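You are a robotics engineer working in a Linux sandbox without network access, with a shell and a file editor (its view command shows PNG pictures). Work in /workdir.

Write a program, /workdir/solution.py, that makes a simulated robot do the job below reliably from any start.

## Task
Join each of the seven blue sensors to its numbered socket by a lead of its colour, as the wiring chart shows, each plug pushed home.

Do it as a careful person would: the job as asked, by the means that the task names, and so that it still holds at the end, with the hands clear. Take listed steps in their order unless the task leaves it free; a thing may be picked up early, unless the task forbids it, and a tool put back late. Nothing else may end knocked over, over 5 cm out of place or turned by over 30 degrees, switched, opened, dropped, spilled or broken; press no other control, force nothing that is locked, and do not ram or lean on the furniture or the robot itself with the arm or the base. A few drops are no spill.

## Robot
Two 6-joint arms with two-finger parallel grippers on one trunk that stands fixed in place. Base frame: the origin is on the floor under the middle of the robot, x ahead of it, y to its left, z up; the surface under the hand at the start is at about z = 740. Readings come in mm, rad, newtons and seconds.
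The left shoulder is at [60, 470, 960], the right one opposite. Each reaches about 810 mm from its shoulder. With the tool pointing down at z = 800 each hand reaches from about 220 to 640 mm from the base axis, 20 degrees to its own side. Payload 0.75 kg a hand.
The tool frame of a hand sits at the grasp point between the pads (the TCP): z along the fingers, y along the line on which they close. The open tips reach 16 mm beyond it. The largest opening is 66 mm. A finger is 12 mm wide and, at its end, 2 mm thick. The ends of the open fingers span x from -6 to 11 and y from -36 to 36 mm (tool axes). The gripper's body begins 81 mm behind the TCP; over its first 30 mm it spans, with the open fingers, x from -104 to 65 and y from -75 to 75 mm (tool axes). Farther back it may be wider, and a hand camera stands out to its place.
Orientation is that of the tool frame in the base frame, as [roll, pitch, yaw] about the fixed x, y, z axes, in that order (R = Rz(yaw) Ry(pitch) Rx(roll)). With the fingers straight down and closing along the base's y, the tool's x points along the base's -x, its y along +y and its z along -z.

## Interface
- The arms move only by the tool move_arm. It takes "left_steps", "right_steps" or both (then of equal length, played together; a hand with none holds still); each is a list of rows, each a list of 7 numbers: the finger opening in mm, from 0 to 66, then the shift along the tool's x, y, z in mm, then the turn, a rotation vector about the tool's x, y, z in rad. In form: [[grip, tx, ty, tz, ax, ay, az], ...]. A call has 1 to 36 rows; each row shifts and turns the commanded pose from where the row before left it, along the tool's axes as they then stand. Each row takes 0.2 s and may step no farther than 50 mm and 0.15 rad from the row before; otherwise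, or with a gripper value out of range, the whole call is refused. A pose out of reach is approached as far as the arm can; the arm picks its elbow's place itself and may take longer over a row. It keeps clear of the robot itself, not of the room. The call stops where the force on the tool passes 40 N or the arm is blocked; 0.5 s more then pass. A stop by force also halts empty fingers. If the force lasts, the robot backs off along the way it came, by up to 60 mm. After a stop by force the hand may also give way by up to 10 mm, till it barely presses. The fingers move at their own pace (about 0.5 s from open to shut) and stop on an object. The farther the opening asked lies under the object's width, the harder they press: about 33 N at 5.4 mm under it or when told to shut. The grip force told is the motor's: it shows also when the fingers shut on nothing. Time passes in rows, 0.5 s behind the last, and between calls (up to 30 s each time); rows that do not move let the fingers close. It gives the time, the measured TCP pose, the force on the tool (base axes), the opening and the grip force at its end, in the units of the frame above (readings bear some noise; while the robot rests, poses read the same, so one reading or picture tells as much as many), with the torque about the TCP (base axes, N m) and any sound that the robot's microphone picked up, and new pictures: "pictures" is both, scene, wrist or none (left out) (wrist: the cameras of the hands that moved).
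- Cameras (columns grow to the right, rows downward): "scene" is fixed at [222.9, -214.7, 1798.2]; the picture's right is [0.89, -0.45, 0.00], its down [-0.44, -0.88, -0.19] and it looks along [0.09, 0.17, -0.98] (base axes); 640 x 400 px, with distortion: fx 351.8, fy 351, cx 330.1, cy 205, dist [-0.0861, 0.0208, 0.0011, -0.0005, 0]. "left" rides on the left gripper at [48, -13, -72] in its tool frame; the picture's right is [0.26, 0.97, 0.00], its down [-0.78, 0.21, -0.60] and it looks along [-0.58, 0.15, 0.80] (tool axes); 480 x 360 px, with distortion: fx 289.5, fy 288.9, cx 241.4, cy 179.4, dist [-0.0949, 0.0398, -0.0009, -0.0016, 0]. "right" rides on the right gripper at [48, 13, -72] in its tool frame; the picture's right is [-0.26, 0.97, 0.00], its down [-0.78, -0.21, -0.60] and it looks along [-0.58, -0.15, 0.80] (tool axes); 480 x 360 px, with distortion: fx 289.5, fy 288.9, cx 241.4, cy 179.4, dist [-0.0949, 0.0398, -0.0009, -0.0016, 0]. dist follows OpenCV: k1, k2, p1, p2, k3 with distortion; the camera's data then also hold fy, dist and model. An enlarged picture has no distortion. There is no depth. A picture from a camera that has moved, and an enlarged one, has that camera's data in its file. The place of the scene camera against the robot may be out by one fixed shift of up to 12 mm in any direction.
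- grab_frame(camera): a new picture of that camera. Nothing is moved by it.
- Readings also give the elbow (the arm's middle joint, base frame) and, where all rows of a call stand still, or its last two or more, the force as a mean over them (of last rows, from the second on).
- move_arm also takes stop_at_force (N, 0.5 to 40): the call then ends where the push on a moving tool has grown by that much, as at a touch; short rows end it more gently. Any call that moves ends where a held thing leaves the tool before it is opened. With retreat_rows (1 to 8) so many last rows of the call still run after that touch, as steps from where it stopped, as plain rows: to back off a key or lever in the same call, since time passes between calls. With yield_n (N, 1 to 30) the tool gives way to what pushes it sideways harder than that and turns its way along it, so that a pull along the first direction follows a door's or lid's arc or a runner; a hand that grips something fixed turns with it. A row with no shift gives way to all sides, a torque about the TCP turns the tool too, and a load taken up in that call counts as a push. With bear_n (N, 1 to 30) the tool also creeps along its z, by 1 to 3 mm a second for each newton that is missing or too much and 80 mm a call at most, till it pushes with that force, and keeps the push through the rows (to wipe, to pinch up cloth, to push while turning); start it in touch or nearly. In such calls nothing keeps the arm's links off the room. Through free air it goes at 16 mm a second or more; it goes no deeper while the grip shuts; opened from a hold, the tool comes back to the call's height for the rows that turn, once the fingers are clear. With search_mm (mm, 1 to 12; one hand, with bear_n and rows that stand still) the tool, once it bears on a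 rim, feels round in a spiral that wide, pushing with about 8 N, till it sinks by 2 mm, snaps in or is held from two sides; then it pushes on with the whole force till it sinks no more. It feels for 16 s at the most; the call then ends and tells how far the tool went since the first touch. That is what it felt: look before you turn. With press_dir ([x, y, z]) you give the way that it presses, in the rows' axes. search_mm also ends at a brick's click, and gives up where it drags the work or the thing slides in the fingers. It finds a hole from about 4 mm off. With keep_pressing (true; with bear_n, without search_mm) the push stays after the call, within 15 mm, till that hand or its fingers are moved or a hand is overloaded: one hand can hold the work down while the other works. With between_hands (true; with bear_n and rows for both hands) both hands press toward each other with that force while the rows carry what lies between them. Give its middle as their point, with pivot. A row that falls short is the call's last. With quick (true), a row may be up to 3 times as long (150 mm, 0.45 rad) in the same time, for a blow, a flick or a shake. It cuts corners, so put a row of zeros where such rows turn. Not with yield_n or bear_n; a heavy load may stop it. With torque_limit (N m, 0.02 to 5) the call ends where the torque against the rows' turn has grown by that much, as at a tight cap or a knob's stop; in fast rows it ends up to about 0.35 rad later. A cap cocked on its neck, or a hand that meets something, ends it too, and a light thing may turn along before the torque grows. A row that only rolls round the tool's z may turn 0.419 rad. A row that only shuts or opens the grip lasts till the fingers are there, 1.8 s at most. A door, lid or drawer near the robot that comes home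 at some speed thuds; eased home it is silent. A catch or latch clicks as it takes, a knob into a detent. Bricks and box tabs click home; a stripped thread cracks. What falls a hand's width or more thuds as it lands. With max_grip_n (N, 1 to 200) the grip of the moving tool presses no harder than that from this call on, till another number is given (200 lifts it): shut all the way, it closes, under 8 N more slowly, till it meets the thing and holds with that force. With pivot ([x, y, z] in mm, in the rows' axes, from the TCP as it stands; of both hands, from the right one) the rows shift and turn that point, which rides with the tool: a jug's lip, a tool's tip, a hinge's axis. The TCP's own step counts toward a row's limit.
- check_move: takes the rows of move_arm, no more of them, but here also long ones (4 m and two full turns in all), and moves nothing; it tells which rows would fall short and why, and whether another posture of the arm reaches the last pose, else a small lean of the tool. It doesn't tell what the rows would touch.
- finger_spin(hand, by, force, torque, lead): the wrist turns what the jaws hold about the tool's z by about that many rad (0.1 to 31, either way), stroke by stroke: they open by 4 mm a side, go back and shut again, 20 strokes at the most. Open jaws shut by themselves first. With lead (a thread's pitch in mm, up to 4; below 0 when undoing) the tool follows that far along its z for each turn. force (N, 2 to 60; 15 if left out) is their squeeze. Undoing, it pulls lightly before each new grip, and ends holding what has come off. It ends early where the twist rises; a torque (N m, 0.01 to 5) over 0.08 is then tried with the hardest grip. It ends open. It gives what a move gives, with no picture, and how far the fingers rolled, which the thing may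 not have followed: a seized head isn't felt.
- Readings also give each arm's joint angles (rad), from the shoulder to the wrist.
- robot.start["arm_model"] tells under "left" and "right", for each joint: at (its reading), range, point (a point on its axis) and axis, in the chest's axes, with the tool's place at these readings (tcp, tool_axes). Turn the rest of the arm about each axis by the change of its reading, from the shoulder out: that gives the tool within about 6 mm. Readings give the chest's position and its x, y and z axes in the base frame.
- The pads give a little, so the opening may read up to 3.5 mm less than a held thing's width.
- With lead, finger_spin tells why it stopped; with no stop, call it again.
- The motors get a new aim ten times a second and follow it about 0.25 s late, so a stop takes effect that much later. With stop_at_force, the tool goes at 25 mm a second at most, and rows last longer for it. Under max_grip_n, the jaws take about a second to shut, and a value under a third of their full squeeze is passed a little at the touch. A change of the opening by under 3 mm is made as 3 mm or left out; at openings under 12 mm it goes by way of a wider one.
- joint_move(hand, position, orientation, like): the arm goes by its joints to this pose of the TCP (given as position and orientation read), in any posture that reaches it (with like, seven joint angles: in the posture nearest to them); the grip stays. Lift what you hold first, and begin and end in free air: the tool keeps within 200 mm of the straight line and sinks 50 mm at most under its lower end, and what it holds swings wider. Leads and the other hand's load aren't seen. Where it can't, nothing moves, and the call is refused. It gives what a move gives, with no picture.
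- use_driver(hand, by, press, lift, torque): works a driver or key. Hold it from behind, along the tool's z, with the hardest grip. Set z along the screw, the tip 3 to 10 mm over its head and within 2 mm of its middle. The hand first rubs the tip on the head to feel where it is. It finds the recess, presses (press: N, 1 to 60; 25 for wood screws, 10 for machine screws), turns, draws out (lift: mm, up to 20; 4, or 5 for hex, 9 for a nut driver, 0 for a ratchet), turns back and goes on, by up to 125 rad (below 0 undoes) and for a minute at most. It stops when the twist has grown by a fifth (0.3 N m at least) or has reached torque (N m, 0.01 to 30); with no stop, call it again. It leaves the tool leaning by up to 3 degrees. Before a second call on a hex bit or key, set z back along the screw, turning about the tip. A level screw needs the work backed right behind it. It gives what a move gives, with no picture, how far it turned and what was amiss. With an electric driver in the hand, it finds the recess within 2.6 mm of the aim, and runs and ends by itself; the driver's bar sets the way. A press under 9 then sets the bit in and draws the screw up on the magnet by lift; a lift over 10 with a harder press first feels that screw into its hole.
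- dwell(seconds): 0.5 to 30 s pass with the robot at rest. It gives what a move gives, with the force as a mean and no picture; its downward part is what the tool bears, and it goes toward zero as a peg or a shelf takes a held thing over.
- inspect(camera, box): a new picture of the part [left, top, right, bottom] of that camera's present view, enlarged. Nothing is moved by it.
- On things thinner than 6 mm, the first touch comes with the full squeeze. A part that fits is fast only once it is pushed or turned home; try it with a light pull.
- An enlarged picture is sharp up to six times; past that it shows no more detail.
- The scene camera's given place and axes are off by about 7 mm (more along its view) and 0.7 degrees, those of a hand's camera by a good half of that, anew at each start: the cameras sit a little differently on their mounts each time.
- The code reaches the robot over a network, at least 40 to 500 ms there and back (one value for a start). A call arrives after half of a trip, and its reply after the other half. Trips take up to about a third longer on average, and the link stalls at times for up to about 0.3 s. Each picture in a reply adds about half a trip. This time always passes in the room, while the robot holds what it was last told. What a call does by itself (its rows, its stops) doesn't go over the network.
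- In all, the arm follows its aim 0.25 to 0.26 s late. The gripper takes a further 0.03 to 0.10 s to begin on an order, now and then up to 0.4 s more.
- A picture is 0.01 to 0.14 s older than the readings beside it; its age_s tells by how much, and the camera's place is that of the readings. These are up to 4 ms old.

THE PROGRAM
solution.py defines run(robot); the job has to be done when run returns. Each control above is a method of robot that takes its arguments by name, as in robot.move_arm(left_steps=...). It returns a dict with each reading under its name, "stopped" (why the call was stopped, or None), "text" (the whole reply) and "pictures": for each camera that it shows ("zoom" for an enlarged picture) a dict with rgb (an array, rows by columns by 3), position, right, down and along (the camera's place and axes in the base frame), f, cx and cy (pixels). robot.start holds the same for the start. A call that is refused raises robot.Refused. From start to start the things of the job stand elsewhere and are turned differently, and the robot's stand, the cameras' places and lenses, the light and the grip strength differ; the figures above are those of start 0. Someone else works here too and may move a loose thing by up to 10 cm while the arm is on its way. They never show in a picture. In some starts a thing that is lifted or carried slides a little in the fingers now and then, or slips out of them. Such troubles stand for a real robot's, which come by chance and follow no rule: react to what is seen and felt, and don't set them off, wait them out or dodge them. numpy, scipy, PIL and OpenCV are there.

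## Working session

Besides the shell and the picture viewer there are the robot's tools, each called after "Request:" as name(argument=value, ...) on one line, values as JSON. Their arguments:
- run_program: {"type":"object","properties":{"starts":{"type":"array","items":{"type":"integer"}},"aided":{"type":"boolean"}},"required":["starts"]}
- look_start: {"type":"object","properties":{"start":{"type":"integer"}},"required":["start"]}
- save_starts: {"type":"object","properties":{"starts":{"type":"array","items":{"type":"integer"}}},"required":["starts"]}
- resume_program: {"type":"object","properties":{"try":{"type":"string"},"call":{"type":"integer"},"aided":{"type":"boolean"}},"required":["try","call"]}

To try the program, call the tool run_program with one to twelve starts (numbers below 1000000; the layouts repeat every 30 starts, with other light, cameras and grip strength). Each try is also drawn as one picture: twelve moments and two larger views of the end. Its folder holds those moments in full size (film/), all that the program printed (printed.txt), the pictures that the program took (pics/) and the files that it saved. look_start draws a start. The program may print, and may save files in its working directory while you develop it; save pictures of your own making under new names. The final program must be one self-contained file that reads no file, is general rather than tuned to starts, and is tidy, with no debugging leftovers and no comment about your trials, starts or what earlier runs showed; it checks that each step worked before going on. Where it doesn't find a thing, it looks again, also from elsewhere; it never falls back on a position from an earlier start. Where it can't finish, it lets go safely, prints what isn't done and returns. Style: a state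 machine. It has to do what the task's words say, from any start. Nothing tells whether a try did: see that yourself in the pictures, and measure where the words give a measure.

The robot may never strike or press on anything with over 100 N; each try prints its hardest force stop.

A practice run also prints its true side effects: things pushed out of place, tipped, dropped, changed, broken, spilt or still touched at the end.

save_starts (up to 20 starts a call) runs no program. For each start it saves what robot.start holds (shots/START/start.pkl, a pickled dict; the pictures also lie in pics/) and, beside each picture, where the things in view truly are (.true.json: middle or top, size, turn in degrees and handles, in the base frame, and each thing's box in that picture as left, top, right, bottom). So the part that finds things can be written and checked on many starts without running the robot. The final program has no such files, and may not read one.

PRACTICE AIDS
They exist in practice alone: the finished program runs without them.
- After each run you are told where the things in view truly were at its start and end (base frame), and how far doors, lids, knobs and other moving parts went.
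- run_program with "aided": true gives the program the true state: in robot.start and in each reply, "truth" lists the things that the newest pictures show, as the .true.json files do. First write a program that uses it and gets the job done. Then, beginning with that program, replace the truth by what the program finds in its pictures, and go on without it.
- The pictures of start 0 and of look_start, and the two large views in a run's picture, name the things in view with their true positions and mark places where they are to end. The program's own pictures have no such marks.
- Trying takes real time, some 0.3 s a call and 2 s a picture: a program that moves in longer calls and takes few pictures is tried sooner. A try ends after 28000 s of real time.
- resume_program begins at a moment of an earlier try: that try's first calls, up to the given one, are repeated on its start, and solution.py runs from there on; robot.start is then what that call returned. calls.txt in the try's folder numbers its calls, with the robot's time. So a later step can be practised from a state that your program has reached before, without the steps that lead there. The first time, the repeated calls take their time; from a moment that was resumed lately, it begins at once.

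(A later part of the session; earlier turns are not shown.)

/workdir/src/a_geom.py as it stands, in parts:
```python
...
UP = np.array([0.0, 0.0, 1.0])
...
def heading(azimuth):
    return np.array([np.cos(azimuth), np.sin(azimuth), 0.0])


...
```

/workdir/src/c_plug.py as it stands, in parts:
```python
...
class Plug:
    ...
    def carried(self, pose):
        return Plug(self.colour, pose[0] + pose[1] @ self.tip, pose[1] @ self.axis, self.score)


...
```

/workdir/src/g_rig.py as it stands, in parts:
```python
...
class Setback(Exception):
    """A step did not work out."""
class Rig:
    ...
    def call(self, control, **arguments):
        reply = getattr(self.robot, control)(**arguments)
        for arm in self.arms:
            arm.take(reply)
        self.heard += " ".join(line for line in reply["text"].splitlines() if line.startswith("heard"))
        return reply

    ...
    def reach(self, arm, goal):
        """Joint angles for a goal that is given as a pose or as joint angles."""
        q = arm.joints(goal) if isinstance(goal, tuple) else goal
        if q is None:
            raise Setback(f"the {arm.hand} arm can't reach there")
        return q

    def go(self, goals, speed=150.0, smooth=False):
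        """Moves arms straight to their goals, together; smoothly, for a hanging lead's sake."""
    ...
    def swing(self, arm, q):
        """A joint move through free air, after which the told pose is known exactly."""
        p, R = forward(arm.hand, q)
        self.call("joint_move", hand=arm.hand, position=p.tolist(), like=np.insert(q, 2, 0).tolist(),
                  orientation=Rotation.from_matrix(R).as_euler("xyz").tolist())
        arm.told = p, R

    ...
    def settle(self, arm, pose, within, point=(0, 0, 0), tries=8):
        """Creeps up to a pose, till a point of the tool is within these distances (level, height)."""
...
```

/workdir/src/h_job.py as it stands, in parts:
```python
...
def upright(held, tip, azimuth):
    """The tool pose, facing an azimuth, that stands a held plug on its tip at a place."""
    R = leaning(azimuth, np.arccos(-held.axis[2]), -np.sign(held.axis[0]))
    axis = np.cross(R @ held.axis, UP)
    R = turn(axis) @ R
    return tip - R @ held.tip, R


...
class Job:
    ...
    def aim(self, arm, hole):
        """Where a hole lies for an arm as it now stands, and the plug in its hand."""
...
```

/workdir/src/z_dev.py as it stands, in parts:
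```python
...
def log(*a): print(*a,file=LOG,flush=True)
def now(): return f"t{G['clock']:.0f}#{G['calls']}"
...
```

```bash
cd /workdir; cat src/b_panel.py
```

```text
# ---------------------------------------------------------------- the panel

PITCH, ROW_GAP = 44.0, 115.0
SOCKET_TOP, SENSOR_TOP = TABLE + 38.0, TABLE + 52.0
# Holes 0-6 are the sockets and 7-13 the sensors, each from left to right, about the panel's middle.
HOLES = np.array([[(r - 0.5) * ROW_GAP, (3 - k) * PITCH, (SOCKET_TOP, SENSOR_TOP)[r]]
                  for r in (0, 1) for k in range(7)])


class Panel:
    def __init__(self, middle, yaw):
        self.p, self.R, self.yaw = np.array([middle[0], middle[1], 0.0]), rot(2, yaw), yaw
        self.holes = self.world(HOLES)

    def world(self, points):
        return np.asarray(points, float) @ self.R.T + self.p

    def local(self, points):
        return (np.asarray(points, float) - self.p) @ self.R

    def distance(self, points):
        points = self.local(points)
        return np.minimum(box_distance(points, (-90, -158, 0), (-38, 158, SOCKET_TOP)),
                          box_distance(points, (25, -152, 0), (77, 152, SENSOR_TOP)))


def spot_panel(view):
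    """The panel's rough place, from its row of blue sensors, or None."""
    r, g, b = np.moveaxis(cv2.blur(view.rgb, (2, 2)).astype(np.float32), -1, 0)
    blue = ramp((b - r) / (b + r + 10), 0.25, 0.45) * (b > 1.25 * g)
    sensors = HOLES[7:, None]
    on = (sensors + [[10, -10, 0], [10, 10, 0], [-7, -10, 0], [-7, 10, 0]]).reshape(-1, 3)
    off = np.vstack([sensors[:, 0] + [-23, 0, 0], sensors[:, 0] + [42, 0, 0], HOLES[:7]])
    ends = sensors[[0, 6]] + [[[10, 44, 0]], [[10, -44, 0]]]
    best = 0.45, None
    middles = lattice(np.array([480.0, 0, 0]), np.eye(3)[:2], (180, 300), (5, 5))
    for yaw in np.radians([0, -6, 6, -12, 12]):
        def share(points):
            return view.sample(middles[:, None] + points.reshape(-1, 3) @ rot(2, yaw).T, blue).mean(1)

        scores = share(on) - share(off) - 0.1 * share(ends)
        if scores.max() > best[0]:
            best = scores.max(), Panel(middles[scores.argmax()], yaw)
    return best[1]


def fit_pose(view, spread, points, pixels, normals=None, noise=0.3, start=None):
    """Robust correction of a camera's pose from image points (or edge points with their
    normals), under a prior covariance. Returns it with its covariance and the residuals."""
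    prior, pose = np.linalg.inv(spread), (view.p, view.R)
    d = np.zeros(6) if start is None else start.copy()
    steps = np.diag([0.01] * 3 + [1e-5] * 3)

    def residual(x):
        r = view.project(points, nudged(pose, x)) - pixels
        return r.ravel() if normals is None else (r * normals).sum(1)

    for round_ in range(8):
        r = residual(d)
        J = np.stack([(residual(d + s) - r) / s.sum() for s in steps], 1)
        scale = max(2.5 * noise, np.median(abs(r)) * (3 if round_ < 5 else 0))
        w = 1 / (1 + (r / scale) ** 2) ** 2 / noise ** 2
        H = prior + J.T @ (J * w[:, None])
        d -= np.linalg.solve(H, prior @ d + J.T @ (w * r))
    return d, np.linalg.inv(H), residual(d)


# The white labels by the holes: row, two opposite corners about the hole, and the way they face.
LABELS = ((0, (-27.95, -10.0, 0.0), (-12.95, 10.0, 0.0), UP),
          (1, (-30.5, -17.15, 0.0), (-15.5, 17.15, 0.0), UP),
          (1, (-34.35, -16.1, -21.0), (-34.35, 16.1, -5.9), np.array([-1.0, 0.0, 0.0])))
RIM_RADIUS = 4.8


def panel_marks():
    """Points on the labels' edges and the holes' rims, each with its outward direction, the way its
    face looks, and whether it is on a rim."""
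    marks = []
    for row, low, high, facing in LABELS:
        middle, half = np.add(low, high) / 2, np.subtract(high, low) / 2
        u, v = np.diag(half)[half > 0]
        for hole in HOLES[7 * row:7 * row + 7]:
            for out, along in ((u, v), (-u, v), (v, u), (-v, u)):
                marks += [(hole + middle + out + t * along, unit(out), facing, 0) for t in (-0.7, -0.25, 0.25, 0.7)]
    for hole in HOLES:
        marks += [(hole + RIM_RADIUS * heading(a), heading(a), UP, 1) for a in np.arange(12) * np.pi / 6]
    return [np.array(column) for column in zip(*marks)]


class PanelFit:
    """Finds the correction of a camera's pose that lays the panel's labels and rims on a picture."""

    MARKS = panel_marks()

    def __init__(self, view, panel, spread):
        self.view, self.spread = view, spread
        points, outward, facing, rim = self.MARKS
        points, outward, facing = panel.world(points), outward @ panel.R.T, facing @ panel.R.T
        sight = unit(view.p - points)
        shown = (((sight * facing).sum(1) > 0.12) & (sight @ view.R[:, 2] < -0.6)
                 & view.inside(view.project(points), -0.12 * view.f[0]))
        self.points, self.outward, self.rim = points[shown], outward[shown], rim[shown] > 0
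        self.tangents = np.cross(facing, outward)[shown]
        red = view.rgb[..., 0].astype(np.float32)
        self.image = np.sqrt(cv2.GaussianBlur(red, (0, 0), 0.6) + 4)

    def pixels(self, d, points):
        return self.view.project(points, nudged((self.view.p, self.view.R), d))

    def guesses(self, count=4):
        """Corrections, well apart, at which the labels lie on bright patches."""
        edge, step = ~self.rim, self.view.f[0] / 100
        root = np.linalg.cholesky(self.spread)
        points = self.points[edge][::2]
        here = self.pixels(np.zeros(6), points)
        flow = np.stack([self.pixels(1e-3 * d, points) - here for d in root.T], -1) / 1e-3
        weights = np.where(self.view.inside(here, -20), 1.0, 0.05)
        _, gains, ways = np.linalg.svd((flow * weights[:, None, None]).reshape(-1, 6), full_matrices=False)
        steps = step / gains[:3] * np.linalg.norm(weights)
        tries = lattice(np.zeros(6), ways[:3], [3.5] * 3, np.maximum(steps, 0.1))
        tries = tries[np.linalg.norm(tries, axis=1) < 3.8]
        soft = cv2.GaussianBlur(self.image, (0, 0), 0.5 * step)
        apart = self.pixels(np.zeros(6), points + 3.5 * self.outward[edge][::2]) - here
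        scores = []
        for some in np.array_split(tries, 1 + len(tries) // 2000):
            at = here + (some @ flow.reshape(-1, 6).T).reshape(len(some), -1, 2)
            contrast = np.clip(sample(soft, at - apart) - sample(soft, at + apart), -3, 3)
            scores.append((contrast * self.view.inside(at)).sum(1) - (some ** 2).sum(1))
        scores, found = np.concatenate(scores), []
        while len(found) < count and np.isfinite(scores.max()):
            best = tries[scores.argmax()]
            found.append(root @ best)
            scores[np.linalg.norm((tries - best) @ ways[:3].T / steps, axis=1) < 4] = -np.inf
        return found

    def edges(self, d, reach):
        """The marks that are found within a reach (px) of their places: points, pixels and normals."""
        pixels = self.pixels(d, self.points)
        across = self.pixels(d, self.points + self.outward) - pixels
        normals = unit(self.pixels(d, self.points + self.tangents) - pixels)[:, ::-1] * [1, -1]
        per_mm = (across * normals).sum(1)
        normals, per_mm = normals * np.sign(per_mm)[:, None], abs(per_mm)
        offsets = np.arange(-reach, reach + 0.1, 0.5)

        def look(shift):
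            return sample(self.image, pixels[:, None] + (offsets + np.c_[shift])[..., None] * normals[:, None])

        wide = np.maximum(per_mm, 1.3)
        ridge = look(0.0) - (look(-wide) + look(wide)) / 2
        edge = look(-0.8) - look(0.8) - np.maximum(look(2 * wide) - look(0.8), 0)
        found, height = edge_offsets(np.where(self.rim[:, None], 2.5 * ridge, edge), offsets)
        found -= 0.33 * ~self.rim  # white spills over its edge
        good = (height > 0.8) & self.view.inside(pixels, 4)
        return self.points[good], (pixels + found[:, None] * normals)[good], normals[good]

    def refine(self, d):
        """The correction, its covariance and how many marks bear it out."""
        for reach in (7, 5, 3, 2, 2):
            points, pixels, normals = self.edges(d, reach)
            if len(points) < 20:
                return d, self.spread, 0
            d, left_over, r = fit_pose(self.view, self.spread, points, pixels, normals, 0.2 + 0.1 * reach, d)
        return d, left_over, int((abs(r) < 0.5).sum())

    def best(self):
        if (~self.rim).sum() < 20:
            return np.zeros(6), self.spread, 0
        fits = [self.refine(d) for d in self.guesses()]
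        return max(fits, key=lambda fit: fit[2] - fit[0] @ np.linalg.solve(self.spread, fit[0]))


def fit_panel(view, panel):
    """Refines a panel's place on a scene picture. Returns it with the camera's corrected pose and
    the number of marks that bear them out."""
    lever = view.p - panel.p
    ways = np.array([[-1, 0, 0, 0, 0, 0], [0, -1, 0, 0, 0, 0], [lever[1], -lever[0], 0, 0, 0, -1]], float)
    own, cameras = np.diag(np.array([8.0, 8.0, 0.04]) ** 2), np.diag(np.r_[6, 6, 10, 0.01, 0.01, 0.01] ** 2)
    spread = cameras + ways.T @ own @ ways
    d, _, count = PanelFit(view, panel, spread).best()
    change = own @ ways @ np.linalg.solve(spread, d)
    panel = Panel(panel.p[:2] + change[:2], panel.yaw + change[2])
    d, _, count = PanelFit(view, panel, cameras).refine(d - change @ ways)
    return panel, nudged((view.p, view.R), d), count


class Calibration:
    """Kalman filter for what the readings don't tell. The world is tied to the panel; the state
    is the base's place in it, and for each arm six joint offsets and its camera's mounting."""

    ARM = np.r_[np.radians([0.5, 0.5, 0.7, 2.2, 2.2, 2.8]), [3.5] * 3, np.radians([0.35] * 3)]
    BASE = np.r_[12.0, 12.0, 2.5, np.radians([0.15, 0.15, 0.8])]
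    PLAY = np.r_[[0.6] * 3, np.radians([0.2] * 3)]

    def __init__(self):
        self.x = np.zeros(30)
        self.P = np.diag(np.r_[self.BASE, self.ARM, self.ARM] ** 2)

    def part(self, hand, x=None):
        x = self.x if x is None else x
        return x[:6], x[6 + 12 * HANDS.index(hand):][:12]

    def tool(self, hand, q, x=None):
        """True tool pose at these joint readings."""
        base, arm = self.part(hand, x)
        p, R = forward(hand, q + arm[:6])
        B = turn(base[3:])
        return B @ (p - BENCH_MIDDLE) + BENCH_MIDDLE + base[:3], B @ R

    def joints(self, hand, p, R, bend=1):
        """Joint readings at which the tool has this true pose, or None."""
        base, arm = self.part(hand)
        B = turn(base[3:])
        q = inverse(hand, B.T @ (p - base[:3] - BENCH_MIDDLE) + BENCH_MIDDLE, B.T @ R, bend)
        return None if q is None else q - arm[:6]

    def camera(self, hand, q, mount, x=None):
        arm = self.part(hand, x)[1]
        p, R = self.tool(hand, q, x)
        at, axes = nudged(mount, arm[6:])
        return p + R @ at, R @ axes

    def spread(self, hand, q, mount):
        pose = self.camera(hand, q, mount)
        J = np.stack([pose_change(pose, self.camera(hand, q, mount, self.x + s)) / 1e-4
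                      for s in 1e-4 * np.eye(30)], 1)
        return J, J @ self.P @ J.T + np.diag(self.PLAY ** 2)

    def learn(self, J, spread, d, left_over):
        gain = self.P @ J.T @ np.linalg.inv(spread)
        self.x = self.x + gain @ d
        self.P = self.P - gain @ (spread - left_over) @ gain.T
        self.P = (self.P + self.P.T) / 2


BENCH_MIDDLE = np.array([450.0, 0.0, TABLE])
```

```bash
cd /workdir; cat src/c_plug.py src/d_survey.py
```

```text
# ---------------------------------------------------------------- plugs

COLOURS = ("yellow", "orange", "black")
# A plug's outline: (distance from its tip, radius) of tip, nut, body, shoulder and sleeve.
TIP_END, NUT_END, BODY_END, PLUG_END = 10.5, 21.6, 40.4, 51.5
OUTLINE = (((1.5, 3.8), (8.5, 3.8)), ((TIP_END, 7.3), (NUT_END, 7.3)),
           ((23.5, 6.92), (BODY_END, 6.92)), ((BODY_END, 6.92), (44.3, 3.97)),
           ((44.3, 3.97), (PLUG_END, 3.1)))
PLUG_LEVEL = TABLE + 7.2


def ramp(x, low, high):
    return np.clip((x - low) / (high - low), 0, 1).astype(np.float32)


def colour_maps(rgb, light):
    """How much each pixel looks like each lead colour; light is the bench's colour."""
    r, g, b = np.moveaxis(rgb.astype(np.float32) / np.float32(light), -1, 0)
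    warm = ramp((r - b) / (r + 0.12), 0.3, 0.55)
    hue = ramp((g - b) / np.maximum(r - b, 0.02), 0.38, 0.56)
    dark = ramp(np.maximum(np.maximum(r, g), b * 0.9), 0.62, 0.42) * (1 - warm)
    return {"yellow": warm * hue, "orange": warm * (1 - hue), "black": dark}


class Plug:
    """A plug's tip and the unit vector from there to its cable."""

    def __init__(self, colour, tip, axis, score=0.0):
        self.colour, self.tip, self.axis, self.score = colour, np.array(tip, float), unit(axis), score

    def at(self, s):
        return self.tip + np.multiply.outer(s, self.axis)

    def seen_from(self, pose):
        return Plug(self.colour, (self.tip - pose[0]) @ pose[1], self.axis @ pose[1], self.score)

    def carried(self, pose):
        return Plug(self.colour, pose[0] + pose[1] @ self.tip, pose[1] @ self.axis, self.score)


def probes(radius, places, offsets):
    """Points on the side of a plug that faces the eye: along its axis, sideways, to the front."""
    return np.array([[s, t, np.sqrt(max(radius ** 2 - t * t, 0))] for s in places for t in offsets])


def flanks(places, inner, outer):
    return probes(0, places, (-inner, inner)), probes(0, places, (-outer, outer))


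TIP_PROBES = probes(3.8, (2, 4, 6), (-2, 0, 2))
NUT_PROBES = probes(7.3, (13, 16, 19), (-4.5, -1.5, 1.5, 4.5))
BODY_PROBES = np.vstack([probes(6.9, (25, 29, 33, 38), (-4.5, 0, 4.5)), probes(3.6, (45, 49), (0,))])
# Pairs of probes on either side of an edge: round the tip, round the nut and round the body.
EDGE_PROBES = (flanks((2, 5), 2.2, 5.8), (probes(3.8, (2,), (-1.5, 1.5)), probes(0, (-4,), (-1.5, 1.5))),
               (probes(7.3, (19.5,), (-3, 0, 3)), probes(6.9, (24,), (-3, 0, 3))),
               flanks((14, 18), 5.5, 9.5), flanks((27, 37), 5.0, 9.0), flanks((47, 50), 1.6, 6.0))


class PlugFinder:
    """Scores poses of a plug against a picture."""

    def __init__(self, view, light, per_mm, shade=None):
        self.view = view
        rgb = cv2.GaussianBlur(view.rgb, (0, 0), max(0.6, 0.6 * per_mm))
        self.maps = colour_maps(rgb, light if shade is None else shade[..., None] * light)
        self.tones = np.sqrt(rgb.astype(np.float32) / np.float32(light) + 0.03)

    def scores(self, colour, tips, axes, held=False):
        """At most 1. Fingers hide the flanks of a held plug."""
        side = unit(np.cross(axes, self.view.p - tips))
        frames = np.stack([axes, side, np.cross(side, axes)], 1)

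        def look(image, points):
            return sample(image, self.view.project(tips[:, None] + points @ frames))

        edges = [ramp(np.linalg.norm(look(self.tones, a) - look(self.tones, b), axis=2), 0.05, 0.35).mean(1)
                 for a, b in EDGE_PROBES[:4 if held else 6]]
        tip = look(self.maps["black"], TIP_PROBES).mean(1)
        nut = 1 - (0.6 if colour == "black" else 1) * look(self.maps[colour], NUT_PROBES).mean(1)
        body = look(self.maps[colour], BODY_PROBES).mean(1)
        return np.sqrt((0.1 + 0.9 * tip) * nut) * body * np.mean(edges, axis=0)

    def best(self, colour, middles, axes, count=1, held=False):
        """The best plugs, well apart, with their bodies' middles at any of these points and along any
        of these axes."""
        pixels = self.view.project(middles)
        middles = middles[(sample(self.maps[colour], pixels) > 0.3) & self.view.inside(pixels)]
        if not len(middles):
            return []
        scores = np.stack([self.scores(colour, middles - 31.0 * axis, np.tile(axis, (len(middles), 1)), held)
                           for axis in axes], 1)
        top, plugs = scores.max(1), []
        while len(plugs) < count and top.max() > 0.1:
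            k = top.argmax()
            axis = axes[scores[k].argmax()]
            plugs.append(Plug(colour, middles[k] - 31.0 * axis, axis, float(top[k])))
            top[np.linalg.norm(np.cross(middles - middles[k], unit(middles[k] - self.view.p)), axis=1) < 9] = 0
        return plugs


def lattice(middle, directions, reaches, steps):
    """A grid of points about a middle, out to these reaches along these directions."""
    ranges = [np.linspace(-r, r, 2 * int(np.ceil(r / s)) + 1) for r, s in zip(reaches, steps)]
    return middle + np.stack(np.meshgrid(*ranges), -1).reshape(-1, len(ranges)) @ np.array(directions)


def plug_edges(plug, eye):
    """Points on the edges that the plug shows to the eye, with outward directions and parts."""
    a, w = plug.axis, eye - plug.tip
    level = w @ a
    distance = np.linalg.norm(w - level * a)
    front = (w - level * a) / distance
    side = np.cross(a, front)
    points, outward, parts = [], [], []
    for part, ((s0, r0), (s1, r1)) in enumerate(OUTLINE):
        t = np.linspace(0, 1, (7, 7, 11, 4, 6)[part] + 2)[1:-1]
        s, r, slope = s0 + t * (s1 - s0), r0 + t * (r1 - r0), (r1 - r0) / (s1 - s0)
        cos = np.clip((r + slope * (level - s)) / distance, -0.95, 0.95)
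        for sign in (-1, 1):
            radial = cos[:, None] * front + sign * np.sqrt(1 - cos ** 2)[:, None] * side
            points.append(plug.at(s) + r[:, None] * radial)
            outward.append(unit(radial - slope * a))
            parts += [part] * len(t)
    rings = ((0.0, 3.0, 0.7, np.sign(level), 5), (TIP_END, 7.3, 0.45, 1, 7), (NUT_END, 7.3, 0.9, 1, 11))
    for part, (s, r, span, near, count) in enumerate(rings, 5):
        t = np.linspace(-span, span, count)
        points.append(plug.at(s) + r * (near * np.cos(t)[:, None] * front + np.sin(t)[:, None] * side))
        outward.append(np.tile(-a, (count, 1)))
        parts += [part] * count
    return np.vstack(points), np.vstack(outward), np.array(parts)


def edge_offsets(strength, offsets):
    """Sub-sample place and height of each row's strongest peak."""
    k = 1 + strength[:, 1:-1].argmax(1)
    rows = np.arange(len(k))
    a, b, c = strength[rows, k - 1], strength[rows, k], strength[rows, k + 1]
    shift = np.clip(0.5 * (a - c) / np.minimum(a - 2 * b + c, -1e-6), -0.5, 0.5)
    return offsets[k] + shift * (offsets[1] - offsets[0]), np.where((b >= a) & (b >= c), b, 0)


def fit_plug(view, start, prior, spread, swing):
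    """Refines a plug's pose on the picture's edges. The prior pose holds it with these spreads
    (mm, a number or a matrix; rad). The score becomes the share of edge points that fit."""
    image = np.sqrt(cv2.GaussianBlur(view.rgb.astype(np.float32), (0, 0), 0.7) + 4)
    sideways = unit(np.cross(prior.axis, view.p - prior.tip))
    tilts = np.stack([sideways, np.cross(prior.axis, sideways)])
    middle = prior.at(25.0)

    def plug_of(x):
        axis = unit(prior.axis + x[3:] @ tilts)
        return Plug(prior.colour, middle + x[:3] - 25.0 * axis, axis)

    x = np.r_[start.at(25.0) - middle, tilts @ start.axis / (start.axis @ prior.axis)]
    info = np.zeros((5, 5))
    info[:3, :3] = np.linalg.inv(spread if np.ndim(spread) else np.eye(3) * spread ** 2)
    info[3:, 3:] = np.eye(2) / swing ** 2
    per_mm = view.f[0] / np.linalg.norm(middle - view.p)
    steps = np.diag([0.01] * 3 + [3e-4] * 2)
    for reach in (2.5, 2.0, 1.2, 0.8, 0.6):
        points, outward, parts = plug_edges(plug_of(x), view.p)
        pixels = view.project(points)
        normals = unit(view.project(points + 0.05 * outward) - pixels)
        span = max(reach * per_mm, 2.0)
        offsets = np.arange(-span, span + 0.1, 0.5)
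        line = pixels[:, None] + offsets[:, None] * normals[:, None]
        step = sample(image, line + 0.7 * normals[:, None]) - sample(image, line - 0.7 * normals[:, None])
        strength = np.linalg.norm(step, axis=2)
        dark_inside = np.isin(parts, (0, 5)) | (np.isin(parts, (2, 3, 4, 7)) & (prior.colour == "black"))
        strength[dark_inside] = np.maximum(step[dark_inside].sum(2), 0) / 3 ** 0.5
        strength[parts == 6] = np.maximum(-step[parts == 6].sum(2), 0) / 3 ** 0.5
        if prior.colour != "black":
            coloured = np.isin(parts, (2, 3, 4, 7))
            strength[coloured] = np.maximum(step[coloured] @ np.float32([-0.8, 0, 0.8]), 0)
        found, height = edge_offsets(strength * (1 - 0.3 * (offsets / span) ** 2), offsets)
        targets = pixels + found[:, None] * normals
        trust = ramp(height, 0.35, 1.2) * view.inside(pixels, 3) * np.where(parts == 1, 0.3, 1)

        def residual(y):
            return ((view.project(plug_edges(plug_of(y), view.p)[0]) - targets) * normals).sum(1) / per_mm

        for _ in range(3):
            r = residual(x)
            J = np.stack([(residual(x + s) - r) / s.sum() for s in steps], 1)
            w = trust / (1 + (r / (0.35 * reach)) ** 2) ** 2 / 0.15 ** 2
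            x = x - np.linalg.solve(info + J.T @ (J * w[:, None]), info @ x + J.T @ (w * r))
    plug = plug_of(x)
    r = residual(x)
    plug.score = float(((abs(r) < max(0.3, 0.8 / per_mm)) & (trust > 0.1))[parts != 1].mean())
    return plug


# ---------------------------------------------------------------- the leads on the bench

CABLE_LENGTH = 370.0


def stitch(views, points):
    """The colours that a set of pictures shows at these points, and where they show any."""
    margin, colours = np.zeros(points.shape[:-1]), np.zeros(points.shape, np.uint8)
    for view in views:
        pixels = view.project(points)
        inward = np.minimum(pixels, view.size - 1 - pixels).min(-1)
        better = inward > margin
        if better.any():
            colours[better], margin[better] = sample(view.rgb, pixels[better]), inward[better]
    return colours, margin > 0


class Survey:
    """A plan of the bench at 1 px/mm (columns along x, rows along y) from pictures taken at one
    place, and the plugs that lie on it. It serves as a view itself."""

    def __init__(self, views, low, high):
        self.p, self.low = views[0].p, np.array(low, float)
        x, y = np.meshgrid(np.arange(low[0], high[0]), np.arange(low[1], high[1]))
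        points = np.dstack([x, y, np.full(x.shape, PLUG_LEVEL)])
        self.rgb, self.seen = stitch(views, points)
        self.size = np.array(x.shape[::-1])
        light = np.median(self.rgb[self.seen], axis=0)
        self.rgb[~self.seen] = light
        shade = cv2.medianBlur(cv2.cvtColor(self.rgb, cv2.COLOR_RGB2GRAY), 61).astype(np.float32) + 1
        self.finder = PlugFinder(self, light, 1.0, shade / np.median(shade[self.seen]))
        self.plugs = self.find_plugs(points)

    inside = View.inside

    def project(self, points):
        d = np.asarray(points) - self.p
        return self.p[:2] - self.low + d[..., :2] * (PLUG_LEVEL - self.p[2]) / d[..., 2:]

    def share(self, colour, points):
        return sample(self.finder.maps[colour], points[..., :2] - self.low)

    def find_plugs(self, points):
        found, axes = [], [heading(a) for a in np.arange(36) * np.pi / 18]
        for colour in COLOURS:
            solid = cv2.blur(self.finder.maps[colour], (9, 9))[::3, ::3] > 0.7
            for rough in self.finder.best(colour, points[::3, ::3][solid], axes, 30):
                near = lattice(rough.at(31.0), np.eye(3)[:2], (4, 4), (1, 1))
                found += self.finder.best(colour, near, [rot(2, a) @ rough.axis for a in np.linspace(-0.2, 0.2, 7)])
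        plugs = []
        for plug in sorted(found, key=lambda p: -p.score):
            if plug.score < 0.33 or any(np.linalg.norm(plug.at(25.0) - p.at(25.0)) < 13 for p in plugs):
                continue
            plug.cable = self.trace(plug)
            across = unit(np.gradient(plug.cable, axis=0))[:, ::-1] * [7, -7]
            beside = np.minimum(*(self.share(plug.colour, plug.cable + s * across) for s in (-1, 1)))
            if (self.share(plug.colour, plug.cable) - beside)[:30].mean() > 1.15 - plug.score:
                plugs.append(plug)
        return plugs

    def burden(self, plug):
        """At how many places other leads lie across a plug's lead."""
        onward = unit(plug.cable[-1] - plug.cable[-3])
        way = np.vstack([plug.at(np.arange(0.0, PLUG_END, 5))[:, :2], plug.cable,
                         plug.cable[-1] + np.outer(np.arange(5, 50, 5), onward)])
        way = ndimage.zoom(way, (5, 1), order=1)
        covered = np.zeros(len(way), bool)
        for other in self.plugs:
            if other.colour != plug.colour:
                near = np.linalg.norm(way[:, None] - other.cable, axis=2).min(1) < 4
                shown = self.share(other.colour, way) > 0.6
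                shown[np.r_[:12, -12:0]] &= other.colour != "black"
                covered |= near & shown
        return ndimage.label(ndimage.binary_closing(covered, np.ones(5)))[1]

    def trace(self, plug):
        """Points 5 mm apart along the cable that leaves a plug (a beam search on its colour)."""
        ridge = self.finder.maps[plug.colour]
        ridge = cv2.GaussianBlur(ridge, (0, 0), 1.0) - 0.5 * cv2.blur(ridge, (11, 11))
        paths = plug.at(PLUG_END)[None, None, :2]
        angles, scores = np.array([np.arctan2(plug.axis[1], plug.axis[0])]), np.zeros(1)
        bends = np.linspace(-0.5, 0.5, 11)
        for _ in range(int(CABLE_LENGTH / 5)):
            new = (angles[:, None] + bends).ravel()
            before = np.repeat(np.arange(len(angles)), len(bends))
            ends = paths[before, -1] + 5 * np.stack([np.cos(new), np.sin(new)], 1)
            gain = np.minimum(sample(ridge, ends - self.low), 0.5) - 2.0 * np.tile(bends, len(angles)) ** 2
            if paths.shape[1] > 8:
                gain -= 0.5 * (np.linalg.norm(paths[before, :-6] - ends[:, None], axis=2).min(1) < 3)
            order = np.argsort(-(scores[before] + gain))
            cells = np.c_[np.round(ends / 1.5), np.round(new / 0.15)][order]
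            keep = order[np.sort(np.unique(cells, axis=0, return_index=True)[1])[:120]]
            paths = np.concatenate([paths[before[keep]], ends[keep, None]], 1)
            angles, scores = new[keep], (scores[before] + gain)[keep]
        return paths[0]
```

```bash
cd /workdir; ./lg 028_start15 | grep -v '^ p0\|^ p1\|^ cand' | sed -n '/plug_socket/,$p' | head -150
```

```text
== plug_socket t149#72
sight left 173 [0.65 0.34 0.58 -0.24 0.11 -0.13]
held left 13.3 [29.4 -0.04 19.6] [-0.91 0.01 -0.42] 0.89
 lower [0.15 0.72 13.3]
 lower [-0.50 -0.32 8.4]
sight left 135 [0.10 -0.13 0.26 -0.06 0.07 0.01]
held left 13.3 [29.3 -0.04 19.8] [-0.91 0.01 -0.42] 0.8
 lower [-0.37 -0.63 8.9]
 lower [-0.27 -0.64 5.4]
 lower [0.15 -0.64 5.0]
 lower [-0.70 0.56 -0.95]
over 2 [-1.48 0.26 -0.00] [-2.2 0.82 -0.95] [-0.03 0.07 -0.08]
 push 3 [-2.0 0.17 -1.9] [-1.9 4.0 4.4] 
 push 6 [-1.9 0.17 -3.5] [0.50 -0.10 6.4] 
 push 9 [-1.7 0.18 -5.8] [-3.0 5.9 10.3] 
 push 12 [-1.7 -0.02 -6.8] [-2.3 5.2 14.4] 
 push 15 [-1.5 -0.01 -11.6] [-2.2 5.8 14.4] heard: snap
sight left 58 [0.14 -0.06 -0.04 -0.06 -0.02 0.05]
held left 13.4 [32.2 -0.30 14.8] [-0.94 0.01 -0.35] 0.29
SEATED 2 left yellow [-7.3 -0.30 -11.6] [0.09 -0.01 1.00]
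== hand_over t184#95
watch t192#100 [342.1 -34.6 1016.5] [0.03 0.13 0.99] 0.99 [-4.4 7.1 -37.2]
watch t194#102 [342.7 -34.7 1016.7] [0.02 0.13 0.99] 0.99 [-4.1 6.5 -37.3]
watch t196#104 [343.2 -34.6 1016.7] [0.02 0.13 0.99] 0.99 [-3.7 6.4 -37.4]
watch t198#106 [343.5 -34.7 1016.7] [0.02 0.13 0.99] 0.99 [-3.6 6.1 -37.3]
shut left 13.3 [28.8 0.48 24.0] [-0.82 -0.00 -0.57]
held left 13.3 [28.8 -0.30 24.6] [-0.82 0.02 -0.57] 0.82
== plug_sensor t208#114
sight left 164 [-0.46 0.28 -0.24 -0.09 -0.07 -0.07]
held left 13.3 [28.7 -0.37 24.4] [-0.82 0.01 -0.57] 0.88
 lower [-0.73 0.46 11.2]
 lower [1.8 0.93 9.1]
sight left 150 [-0.05 0.13 0.63 0.18 0.18 -0.04]
held left 13.3 [28.7 -0.47 24.4] [-0.82 0.02 -0.57] 0.82
 lower [1.7 0.80 9.9]
 lower [1.9 1.7 4.7]
 lower [2.1 3.3 0.14]
over 7 [-0.13 1.49 -0.00] [1.9 4.8 0.14] [0.18 -0.23 -0.22]
 push 3 [2.0 4.7 0.15] [6.5 -2.7 1.8] 
 push 6 [1.9 4.7 0.08] [7.6 -2.6 4.6] 
sight left 166 [-0.08 0.37 -0.02 -0.04 -0.13 -0.01]
held left 13.3 [28.7 -0.34 24.2] [-0.82 0.01 -0.57] 0.79
 lower [-1.12 2.6 10.5]
 lower [-0.76 2.9 5.6]
sight left 148 [-0.03 0.13 0.38 0.05 0.07 -0.05]
held left 13.3 [28.6 -0.35 24.3] [-0.82 0.01 -0.57] 0.9
 lower [-1.22 2.2 6.1]
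 lower [-0.67 0.32 4.6]
 lower [1.05 -0.69 4.2]
 lower [-2.7 -3.0 2.0]
 lower [-1.9 -2.6 3.2]
 lower [2.4 2.2 3.6]
 lower [2.5 2.3 2.4]
 lower [3.8 3.9 -0.39]
over 7 [-0.24 2.8 -0.00] [3.6 6.6 -0.39] [0.13 -0.15 -0.24]
 push 3 [3.7 6.7 -0.47] [4.4 -2.2 5.6] 
 push 6 [3.7 6.7 -0.47] [-5.0 3.7 7.5] 
sight left 167 [-0.05 0.25 -0.17 -0.07 -0.05 -0.07]
held left 13.3 [28.4 -0.19 24.0] [-0.82 0.00 -0.57] 0.73
 lower [-1.8 2.4 10.1]
 lower [1.6 -0.26 10.0]
sight left 160 [-0.02 0.07 0.34 0.08 0.08 -0.02]
held left 13.3 [28.3 -0.21 24.0] [-0.82 0.00 -0.57] 0.87
 lower [1.37 -0.31 10.3]
 lower [1.37 0.13 9.1]
 lower [-0.16 0.10 4.3]
 lower [0.18 0.27 3.5]
 lower [0.32 -2.4 2.8]
 lower [-1.05 -2.0 -0.35]
over 7 [-0.02 0.20 -0.00] [-1.07 -1.8 -0.35] [0.10 -0.12 -0.17]
 push 3 [-0.99 -1.9 -0.43] [-1.6 -0.40 4.7] 
 push 6 [-0.87 -1.8 -0.56] [-6.9 2.6 9.0] 
sight left 166 [-0.05 -0.05 0.09 0.05 0.06 -0.03]
held left 12.9 [28.2 -0.22 23.7] [-0.82 0.00 -0.57] 0.77
 lower [-0.42 1.04 10.7]
 lower [0.23 0.87 7.5]
sight left 150 [0.03 -0.04 0.36 0.07 0.10 -0.03]
held left 12.9 [28.2 -0.27 23.7] [-0.82 0.00 -0.57] 0.89
 lower [0.06 0.71 8.0]
 lower [0.63 0.20 3.7]
 lower [1.35 -0.82 3.8]
 lower [-3.2 -3.2 0.18]
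over 7 [1.06 1.6 -0.00] [-2.2 -1.6 0.18] [0.09 -0.01 -0.21]
 push 3 [-2.0 -1.6 0.13] [-3.1 0.90 4.9] 
 push 6 [-2.0 -1.6 -0.17] [5.0 -3.8 7.4] 
sight left 168 [0.01 0.03 0.03 0.03 0.03 -0.07]
held left 13.3 [28.1 -0.29 23.6] [-0.82 0.00 -0.57] 0.83
 lower [-2.7 0.89 9.6]
sight left 158 [0.10 -0.10 -0.03 0.05 0.13 0.01]
held left 13.3 [27.8 -0.23 24.0] [-0.81 0.00 -0.58] 0.75
 lower [-2.3 0.19 9.7]
 lower [-1.16 2.7 4.6]
 lower [1.5 1.5 4.7]
 lower [0.24 -0.52 4.3]
 lower [-2.4 -1.09 0.14]
over 7 [-1.33 1.39 0.00] [-3.7 0.30 0.14] [-0.02 0.04 0.14]
 push 3 [-2.9 -0.09 -0.32] [-0.80 0.90 5.2] 
 push 6 [-2.8 -0.11 -0.35] [1.00 0.50 7.5] 
sight left 167 [-0.04 -0.08 0.22 0.12 0.09 -0.04]
held left 13.3 [28.1 -0.29 23.6] [-0.82 0.00 -0.57] 0.86
 lower [-2.8 2.5 11.1]
 lower [-0.70 1.7 4.8]
sight left 137 [-0.02 0.19 0.22 0.00 0.01 -0.04]
held left 13.3 [28.1 -0.20 23.6] [-0.82 0.00 -0.57] 0.9
 lower [-0.62 1.6 5.3]
 lower [0.60 1.40 4.1]
 lower [0.47 0.70 4.1]
 lower [0.56 -0.98 3.9]
 lower [0.40 -1.45 4.0]
 lower [-3.8 -2.8 0.07]
over 7 [-0.36 4.1 -0.00] [-4.1 1.33 0.07] [0.08 -0.18 -0.20]
 push 3 [-3.6 1.07 0.02] [-4.7 2.4 6.2] 
 push 6 [-3.5 1.14 -0.02] [0.40 -2.1 6.5] 
sight left 167 [-0.04 0.41 -0.11 -0.09 -0.09 0.00]
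held left 13.3 [28.1 -0.25 23.5] [-0.82 0.00 -0.57] 0.82
 lower [-2.2 1.9 11.0]
 lower [-1.12 2.1 4.6]
sight left 149 [0.15 0.27 0.38 0.07 0.08 -0.04]
held left 13.3 [28.1 -0.29 23.6] [-0.82 0.00 -0.57] 0.88
 lower [-1.31 1.7 5.2]
 lower [1.07 1.6 4.4]
 lower [0.27 -0.15 4.2]
 lower [-0.26 -0.25 3.4]
 lower [-1.12 -2.9 2.4]
 lower [-2.0 -2.1 0.02]
over 7 [-0.13 1.49 -0.00] [-2.2 -0.59 0.02] [-0.03 -0.28 -0.23]
 push 3 [-1.7 -0.47 0.07] [-8.3 4.4 6.7] 
 push 6 [-1.48 -0.74 0.03] [-10.9 5.9 9.4] 
sight left 167 [-0.20 0.03 -0.11 -0.01 -0.02 0.01]
held left 13.3 [28.1 -0.26 23.5] [-0.82 0.00 -0.57] 0.82
 lower [-1.9 2.0 11.8]
 lower [1.6 0.57 10.6]
 lower [1.5 -0.74 8.5]
sight left 163 [-0.09 0.10 0.33 0.15 0.16 0.03]
held left 13.3 [28.0 -0.26 23.6] [-0.82 0.00 -0.57] 0.89
 lower [1.47 -0.78 9.2]
 lower [-0.29 -0.01 3.8]
 lower [-0.53 -0.41 2.8]
 lower [-0.87 -1.18 0.15]
over 7 [0.10 -1.10 0.00] [-0.77 -2.3 0.15] [0.16 -0.22 -0.06]
 push 3 [0.04 -2.4 -0.10] [1.7 -1.20 6.5] 
 push 6 [0.33 -2.5 -0.09] [6.6 -1.9 9.5] 
Traceback (most recent call last):
 File "solution.py", line 1454, in run
 try: job.run(state)
 ~~~~~~~^^^^^^^
 File "solution.py", line 1400, in run
 state = getattr(self, state)()
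 File "solution.py", line 1391, in plug_sensor
 self.insert(main, hole, azimuth)
```

```bash
cd /workdir; for s in 31 47; do echo "#### $s"; ./lg 028_start$s | grep -v '^ p0\|^ p1\|^ cand' | sed -n '/plug_socket/,$p' | grep -v '^ lower\|^sight\|^watch' | head -70; done; ls runs/028_start15* | head -50
```

```text
#### 31
== plug_socket t120#63
held left 13.2 [29.5 -0.40 16.3] [-0.91 0.01 -0.42] 0.78
held left 13.2 [29.4 -0.33 16.2] [-0.91 0.01 -0.42] 0.72
over 2 [-1.48 0.26 -0.00] [-2.3 0.50 -1.02] [0.01 -0.43 -0.12]
 push 3 [-2.5 0.55 -2.2] [-5.5 9.5 6.8] 
 push 6 [-2.6 0.64 -4.6] [-3.2 7.1 8.1] 
 push 9 [-2.2 0.47 -5.7] [-3.2 6.0 11.7] 
 push 12 [-2.1 0.39 -6.7] [-4.0 5.0 14.5] 
 push 15 [-2.0 0.29 -11.1] [-4.7 8.1 16.9] heard: snap
held left 13.2 [31.4 -1.30 12.6] [-0.93 0.03 -0.36] 0.39
SEATED 2 left yellow [-6.3 -1.08 -11.2] [0.07 0.01 1.00]
== hand_over t161#91
shut left 13.2 [30.9 0.64 22.8] [-0.82 -0.00 -0.57]
held left 13.2 [29.6 -0.83 23.2] [-0.82 0.03 -0.57] 0.82
== plug_sensor t181#109
held left 13.2 [29.6 -0.59 22.7] [-0.82 0.01 -0.57] 0.79
held left 13.2 [29.5 -0.60 22.8] [-0.82 0.01 -0.57] 0.49
over 7 [-0.39 1.45 -0.00] [-0.49 1.7 -0.79] [0.14 -0.12 -0.23]
 push 3 [-0.18 1.22 -2.1] [-5.8 3.2 5.6] 
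 push 6 [-0.37 1.21 -4.8] [-9.1 4.9 8.0] 
 push 9 [-0.18 1.23 -6.0] [-7.9 3.8 11.5] 
 push 12 [-0.39 0.72 -6.7] [2.8 -1.30 12.9] 
 push 15 [-0.32 1.17 -11.3] [-4.8 1.7 14.0] heard: snap
Traceback (most recent call last):
 File "solution.py", line 1454, in run
 try: job.run(state)
 ~~~~~~~^^^^^^^
 File "solution.py", line 1400, in run
 state = getattr(self, state)()
 File "solution.py", line 1391, in plug_sensor
 self.insert(main, hole, azimuth)
 ~~~~~~~~~~~^^^^^^^^^^^^^^^^^^^^^
 File "solution.py", line 1350, in insert
 place = self.aim(arm, hole) #D
 File "solution.py", line 1322, in aim
 self.measure_held(arm)
 ~~~~~~~~~~~~~~~~~^^^^^
 File "solution.py", line 1212, in measure_held
 raise Setback("the plug isn't seen in the hand")
<run_path>.Setback: the plug isn't seen in the hand

left [588.8 46.1 818.0] [0.49 1.02 0.98 1.20 0.74 -1.49] 13.0
[-134.8 -246.0 1082.2] [2.3 -0.16 1.7 -0.00 1.7 0.00] 27.9
#### 47
== plug_socket t134#68
held left 13.2 [30.9 0.15 18.0] [-0.91 0.01 -0.41] 0.85
held left 13.2 [30.7 0.20 18.3] [-0.91 0.01 -0.42] 0.8
over 2 [-1.48 0.26 -0.00] [-1.9 0.02 -0.17] [0.09 -0.12 0.05]
 push 3 [-1.5 0.19 -1.32] [-4.0 2.2 5.6] 
 push 6 [-1.7 0.60 -3.5] [-4.2 9.5 8.7] 
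 push 9 [-1.6 0.35 -6.1] [-2.5 1.00 9.7] 
 push 12 [-1.5 0.48 -7.1] [-7.1 10.4 14.3] 
 push 15 [-1.39 0.53 -11.5] [-5.0 8.3 16.3] heard: snap
held left 13.2 [18.0 2.6 34.5] [-0.66 -0.04 -0.75] 0.36
SEATED 2 left yellow [18.4 2.0 -6.1] [-0.41 0.01 0.91]
== hand_over t169#91
shut left 13.2 [27.8 -0.44 22.5] [-0.82 0.00 -0.58]
held left 13.2 [28.7 0.88 23.3] [-0.82 -0.02 -0.57] 0.84
== plug_sensor t190#108
held left 13.2 [29.8 0.18 21.4] [-0.86 0.00 -0.51] 0.96
held left 13.2 [29.9 0.11 21.3] [-0.86 0.00 -0.51] 0.89
over 7 [-0.39 1.45 -0.00] [5.6 7.8 -0.19] [0.13 -0.13 -0.27]
 push 3 [6.1 7.5 -0.30] [-12.3 7.1 13.1] 
 push 6 [6.0 7.4 -0.23] [-5.8 3.8 14.5] 
held left 13.2 [29.7 -0.05 21.0] [-0.86 0.01 -0.51] 0.93
held left 13.2 [29.7 -0.03 21.1] [-0.86 0.01 -0.51] 0.94
over 7 [-0.72 2.7 -0.00] [-2.3 0.21 2.0] [0.08 -0.11 -0.12]
 push 3 [-2.6 0.26 -0.72] [-3.3 0.30 7.2] 
 push 6 [-2.3 0.13 -0.65] [-3.6 1.5 10.7] 
held left 13.2 [29.2 -0.10 20.6] [-0.86 0.01 -0.51] 0.94
held left 13.2 [30.1 -0.34 19.2] [-0.88 0.01 -0.48] 0.86
over 7 [-0.05 0.19 -0.00] [0.08 -0.61 0.18] [0.10 -0.31 -0.26]
 push 3 [0.37 -0.85 0.07] [-3.3 2.4 7.0] 
 push 6 [0.34 -1.00 0.08] [-5.2 3.1 9.8] 
held left 13.2 [29.2 -0.14 20.6] [-0.86 0.01 -0.51] 0.95
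held left 13.2 [29.2 -0.07 20.5] [-0.86 0.01 -0.50] 0.94
over 7 [0.77 1.8 -0.00] [-2.2 -0.70 -0.62] [-0.07 0.19 0.06]
 push 3 [-1.8 -1.01 -0.79] [-2.7 2.0 7.8] 
 push 6 [-1.9 -0.92 -0.68] [0.70 -0.70 9.6] 
held left 13.2 [29.0 -0.15 20.2] [-0.87 0.01 -0.50] 0.97
held left 13.2 [29.0 -0.14 20.2] [-0.87 0.01 -0.50] 0.91
over 7 [-1.5 1.14 0.00] [-1.8 0.35 -0.07] [-0.05 -0.29 -0.14]
 push 3 [-1.34 0.41 -0.24] [-13.1 7.7 10.1] 
 push 6 [-1.28 0.24 -0.13] [-8.8 5.7 12.1] 
held left 13.2 [29.1 -0.20 20.0] [-0.87 0.01 -0.49] 0.92
held left 13.2 [29.0 -0.16 20.1] [-0.87 0.01 -0.50] 0.91
over 7 [-1.06 4.0 -0.00] [-2.5 1.44 0.21] [-0.10 -0.11 -0.22]
 push 3 [-2.1 1.26 0.28] [-4.6 1.10 5.2] 
 push 6 [-1.9 1.48 0.31] [-4.9 1.9 8.2] 
held left 13.2 [29.0 -0.22 20.0] [-0.87 0.01 -0.50] 0.91
held left 13.2 [29.0 -0.19 20.0] [-0.87 0.01 -0.50] 0.88
over 7 [-0.39 1.45 -0.00] [-0.90 0.84 0.04] [0.01 -0.17 -0.31]
 push 3 [-0.25 1.49 -1.39] [-7.5 3.3 5.7] 
 push 6 [-0.16 1.9 -2.9] [-5.0 2.7 8.4] 
 push 9 [-0.24 1.9 -4.7] [0.70 0.50 9.7] 
 push 12 [-0.01 1.6 -6.2] [-0.80 0.90 13.2] 
 push 15 [0.18 1.6 -6.8] [1.9 0.30 16.7] 
 push 17 [-0.17 1.13 -8.0] [-6.3 3.4 18.1] 
held left 13.2 [27.9 0.30 20.2] [-0.86 -0.01 -0.52] 0.94
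held left 13.2 [27.9 0.27 20.2] [-0.86 -0.01 -0.51] 0.92
over 7 [0.28 -1.06 0.00] [0.90 -0.79 0.14] [0.07 0.18 -0.09]
 push 3 [0.93 -0.77 0.12] [-1.7 0.30 6.0] 
 push 6 [1.02 -0.94 0.00] [2.8 -0.90 7.7] 
Traceback (most recent call last):
 File "solution.py", line 1454, in run
 try: job.run(state)
 ~~~~~~~^^^^^^^
 File "solution.py", line 1400, in run
 state = getattr(self, state)()
 File "solution.py", line 1391, in plug_sensor
 self.insert(main, hole, azimuth)
 ~~~~~~~~~~~^^^^^^^^^^^^^^^^^^^^^
 File "solution.py", line 1355, in insert
 raise Setback("the plug doesn't go home")
c0000_find_panel.ck
c0006_calibrate.ck
c0032_read_chart.ck
c0032_survey.ck
c0040_pick_up.ck
c0056_take_hanging.ck
c0072_plug_socket.ck
c0095_hand_over.ck
c0114_plug_sensor.ck
calls.txt
film
film.png
log.txt
p001_sight.pkl
p002_sight.pkl
p003_sight.pkl
p004_sight.pkl
p005_sight.pkl
p006_sight.pkl
p007_sight.pkl
p008_sight.pkl
p009_sight.pkl
p010_sight.pkl
p012_plug.pkl
p013_plug.pkl
p014_plug.pkl
p015_plug.pkl
p016_plug.pkl
p017_plug.pkl
p018_plug.pkl
p019_sight.pkl
p020_plug.pkl
p021_sight.pkl
p022_plug.pkl
p023_sight.pkl
p024_plug.pkl
p025_s.pkl
p026_s.pkl
p027_plug.pkl
p028_plug.pkl
p029_plug.pkl
p030_plug.pkl
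p031_plug.pkl
p032_s.pkl
p033_sight.pkl
p034_plug.pkl
p035_sight.pkl
p036_plug.pkl
p037_fail.pkl
p038_sight.pkl
```

```bash
cd /workdir; cat > src/zz_search.py <<'EOF'

def insert(self, arm, hole, azimuth):
    rig, place = self.rig, self.rig.panel.holes[hole]
    ahead = heading(azimuth); side=np.cross(UP,ahead)
    def err():
        e=arm.held.carried(arm.pose).tip-place
        return np.array([e@ahead+1.5,e@side,e[2]])
    for forth, aside in ((0,0),(2.5,0),(-2.5,0),(0,2.5),(0,-2.5),(3,3),(-3,-3),(0,0)):
        offset = (forth - 1.5) * ahead + aside * side
        rig.go({arm: upright(arm.held, place + 25 * UP, azimuth)}, 100)
        place = self.aim(arm, hole)
        rig.go({arm: upright(arm.held, place + offset + 6 * UP, azimuth)}, 50)
        rig.settle(arm, upright(arm.held, place + offset + 5 * UP, azimuth), (1.5,2.5), arm.held.tip, 3)
        log('START',now(),(forth,aside),err(),arm.force)
        rig.heard=''
        down=(arm.told[1].T@-UP).tolist()
        r=rig.call('move_arm',**{arm.hand+'_steps':[[0.0]*7]*36},bear_n=18,search_mm=4,press_dir=down)
        log('END',now(),err(),arm.force,rig.heard,arm.gap)
        rig.call('move_arm',**{arm.hand+'_steps':[[0.0]*7]*2})
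        log('REST',now(),err(),arm.force,rig.heard,arm.gap)
        for k in range(5):
            rig.call('move_arm',**{arm.hand+'_steps':[[0.0,*(-np.array(down)*5).round(1).tolist(),0,0,0]]*3})
            log('  UP',err(),arm.force,rig.heard,arm.gap)
            if err()[2]>12: break
        rig.swing(arm, rig.reach(arm, upright(arm.held, place + 40 * UP, azimuth)))
        log('SYNC',now(),err())
    raise Setback('end')
Job.insert=insert
EOF
./mk 0 028_start15 114
```

```text
runs/028_start15/c0114_plug_sensor.ck
1491 solution.py
```

Request:
resume_program(try="028_start15", call=114)

```text
start 15: the program ran to its end; ended at 454 s after 99 calls; force stops 0; side effects: io yellow lead6 a is still touched; picture: runs/029_start15/film.png
truly, at the start (base frame, mm): yellow sensor lead middle [339.0, 270.0, 743.0]; yellow plug middle [345.0, 155.0, 747.0], turned 12.0 degrees; yellow plug middle [384.0, 164.0, 747.0], turned -166.0 degrees; yellow sensor lead middle [367.0, -383.0, 743.0]; yellow plug middle [344.0, -269.0, 747.0], turned -180.0 degrees; yellow plug middle [384.0, -268.0, 747.0], turned 2.0 degrees; orange sensor lead middle [417.0, 251.0, 745.0]; orange plug middle [416.0, 137.0, 749.0], turned 53.0 degrees; orange plug middle [458.0, 149.0, 747.0], turned -153.0 degrees; black sensor lead middle [505.0, -500.0, 743.0]; black plug middle [481.0, -386.0, 747.0], turned -179.0 degrees; black plug middle [521.0, -385.0, 747.0], turned 3.0 degrees; orange sensor lead middle [533.0, 251.0, 743.0]; orange plug middle [512.0, 139.0, 747.0], turned -2.0 degrees; orange plug middle [550.0, 135.0, 747.0], turned -177.0 degrees; black sensor lead middle [678.0, 227.0, 743.0]
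truly, at the end (base frame, mm): yellow sensor lead middle [339.0, 270.0, 743.0]; yellow plug middle [345.0, 155.0, 747.0], turned 12.0 degrees; yellow plug middle [384.0, 164.0, 747.0], turned -166.0 degrees; yellow sensor lead middle [367.0, -383.0, 743.0]; yellow plug middle [344.0, -269.0, 747.0], turned -180.0 degrees; yellow plug middle [384.0, -268.0, 747.0], turned 2.0 degrees; orange sensor lead middle [417.0, 251.0, 745.0]; orange plug middle [416.0, 137.0, 749.0], turned 53.0 degrees; orange plug middle [458.0, 149.0, 747.0], turned -153.0 degrees; black sensor lead middle [505.0, -500.0, 743.0]; black plug middle [481.0, -386.0, 747.0], turned -179.0 degrees; black plug middle [521.0, -385.0, 747.0], turned 3.0 degrees; orange sensor lead middle [533.0, 251.0, 743.0]; orange plug middle [512.0, 139.0, 747.0], turned -2.0 degrees; orange plug middle [550.0, 135.0, 747.0], turned -177.0 degrees; black sensor lead middle [678.0, 227.0, 743.0]
EXC Setback('end')
done [] t453#213 228
```

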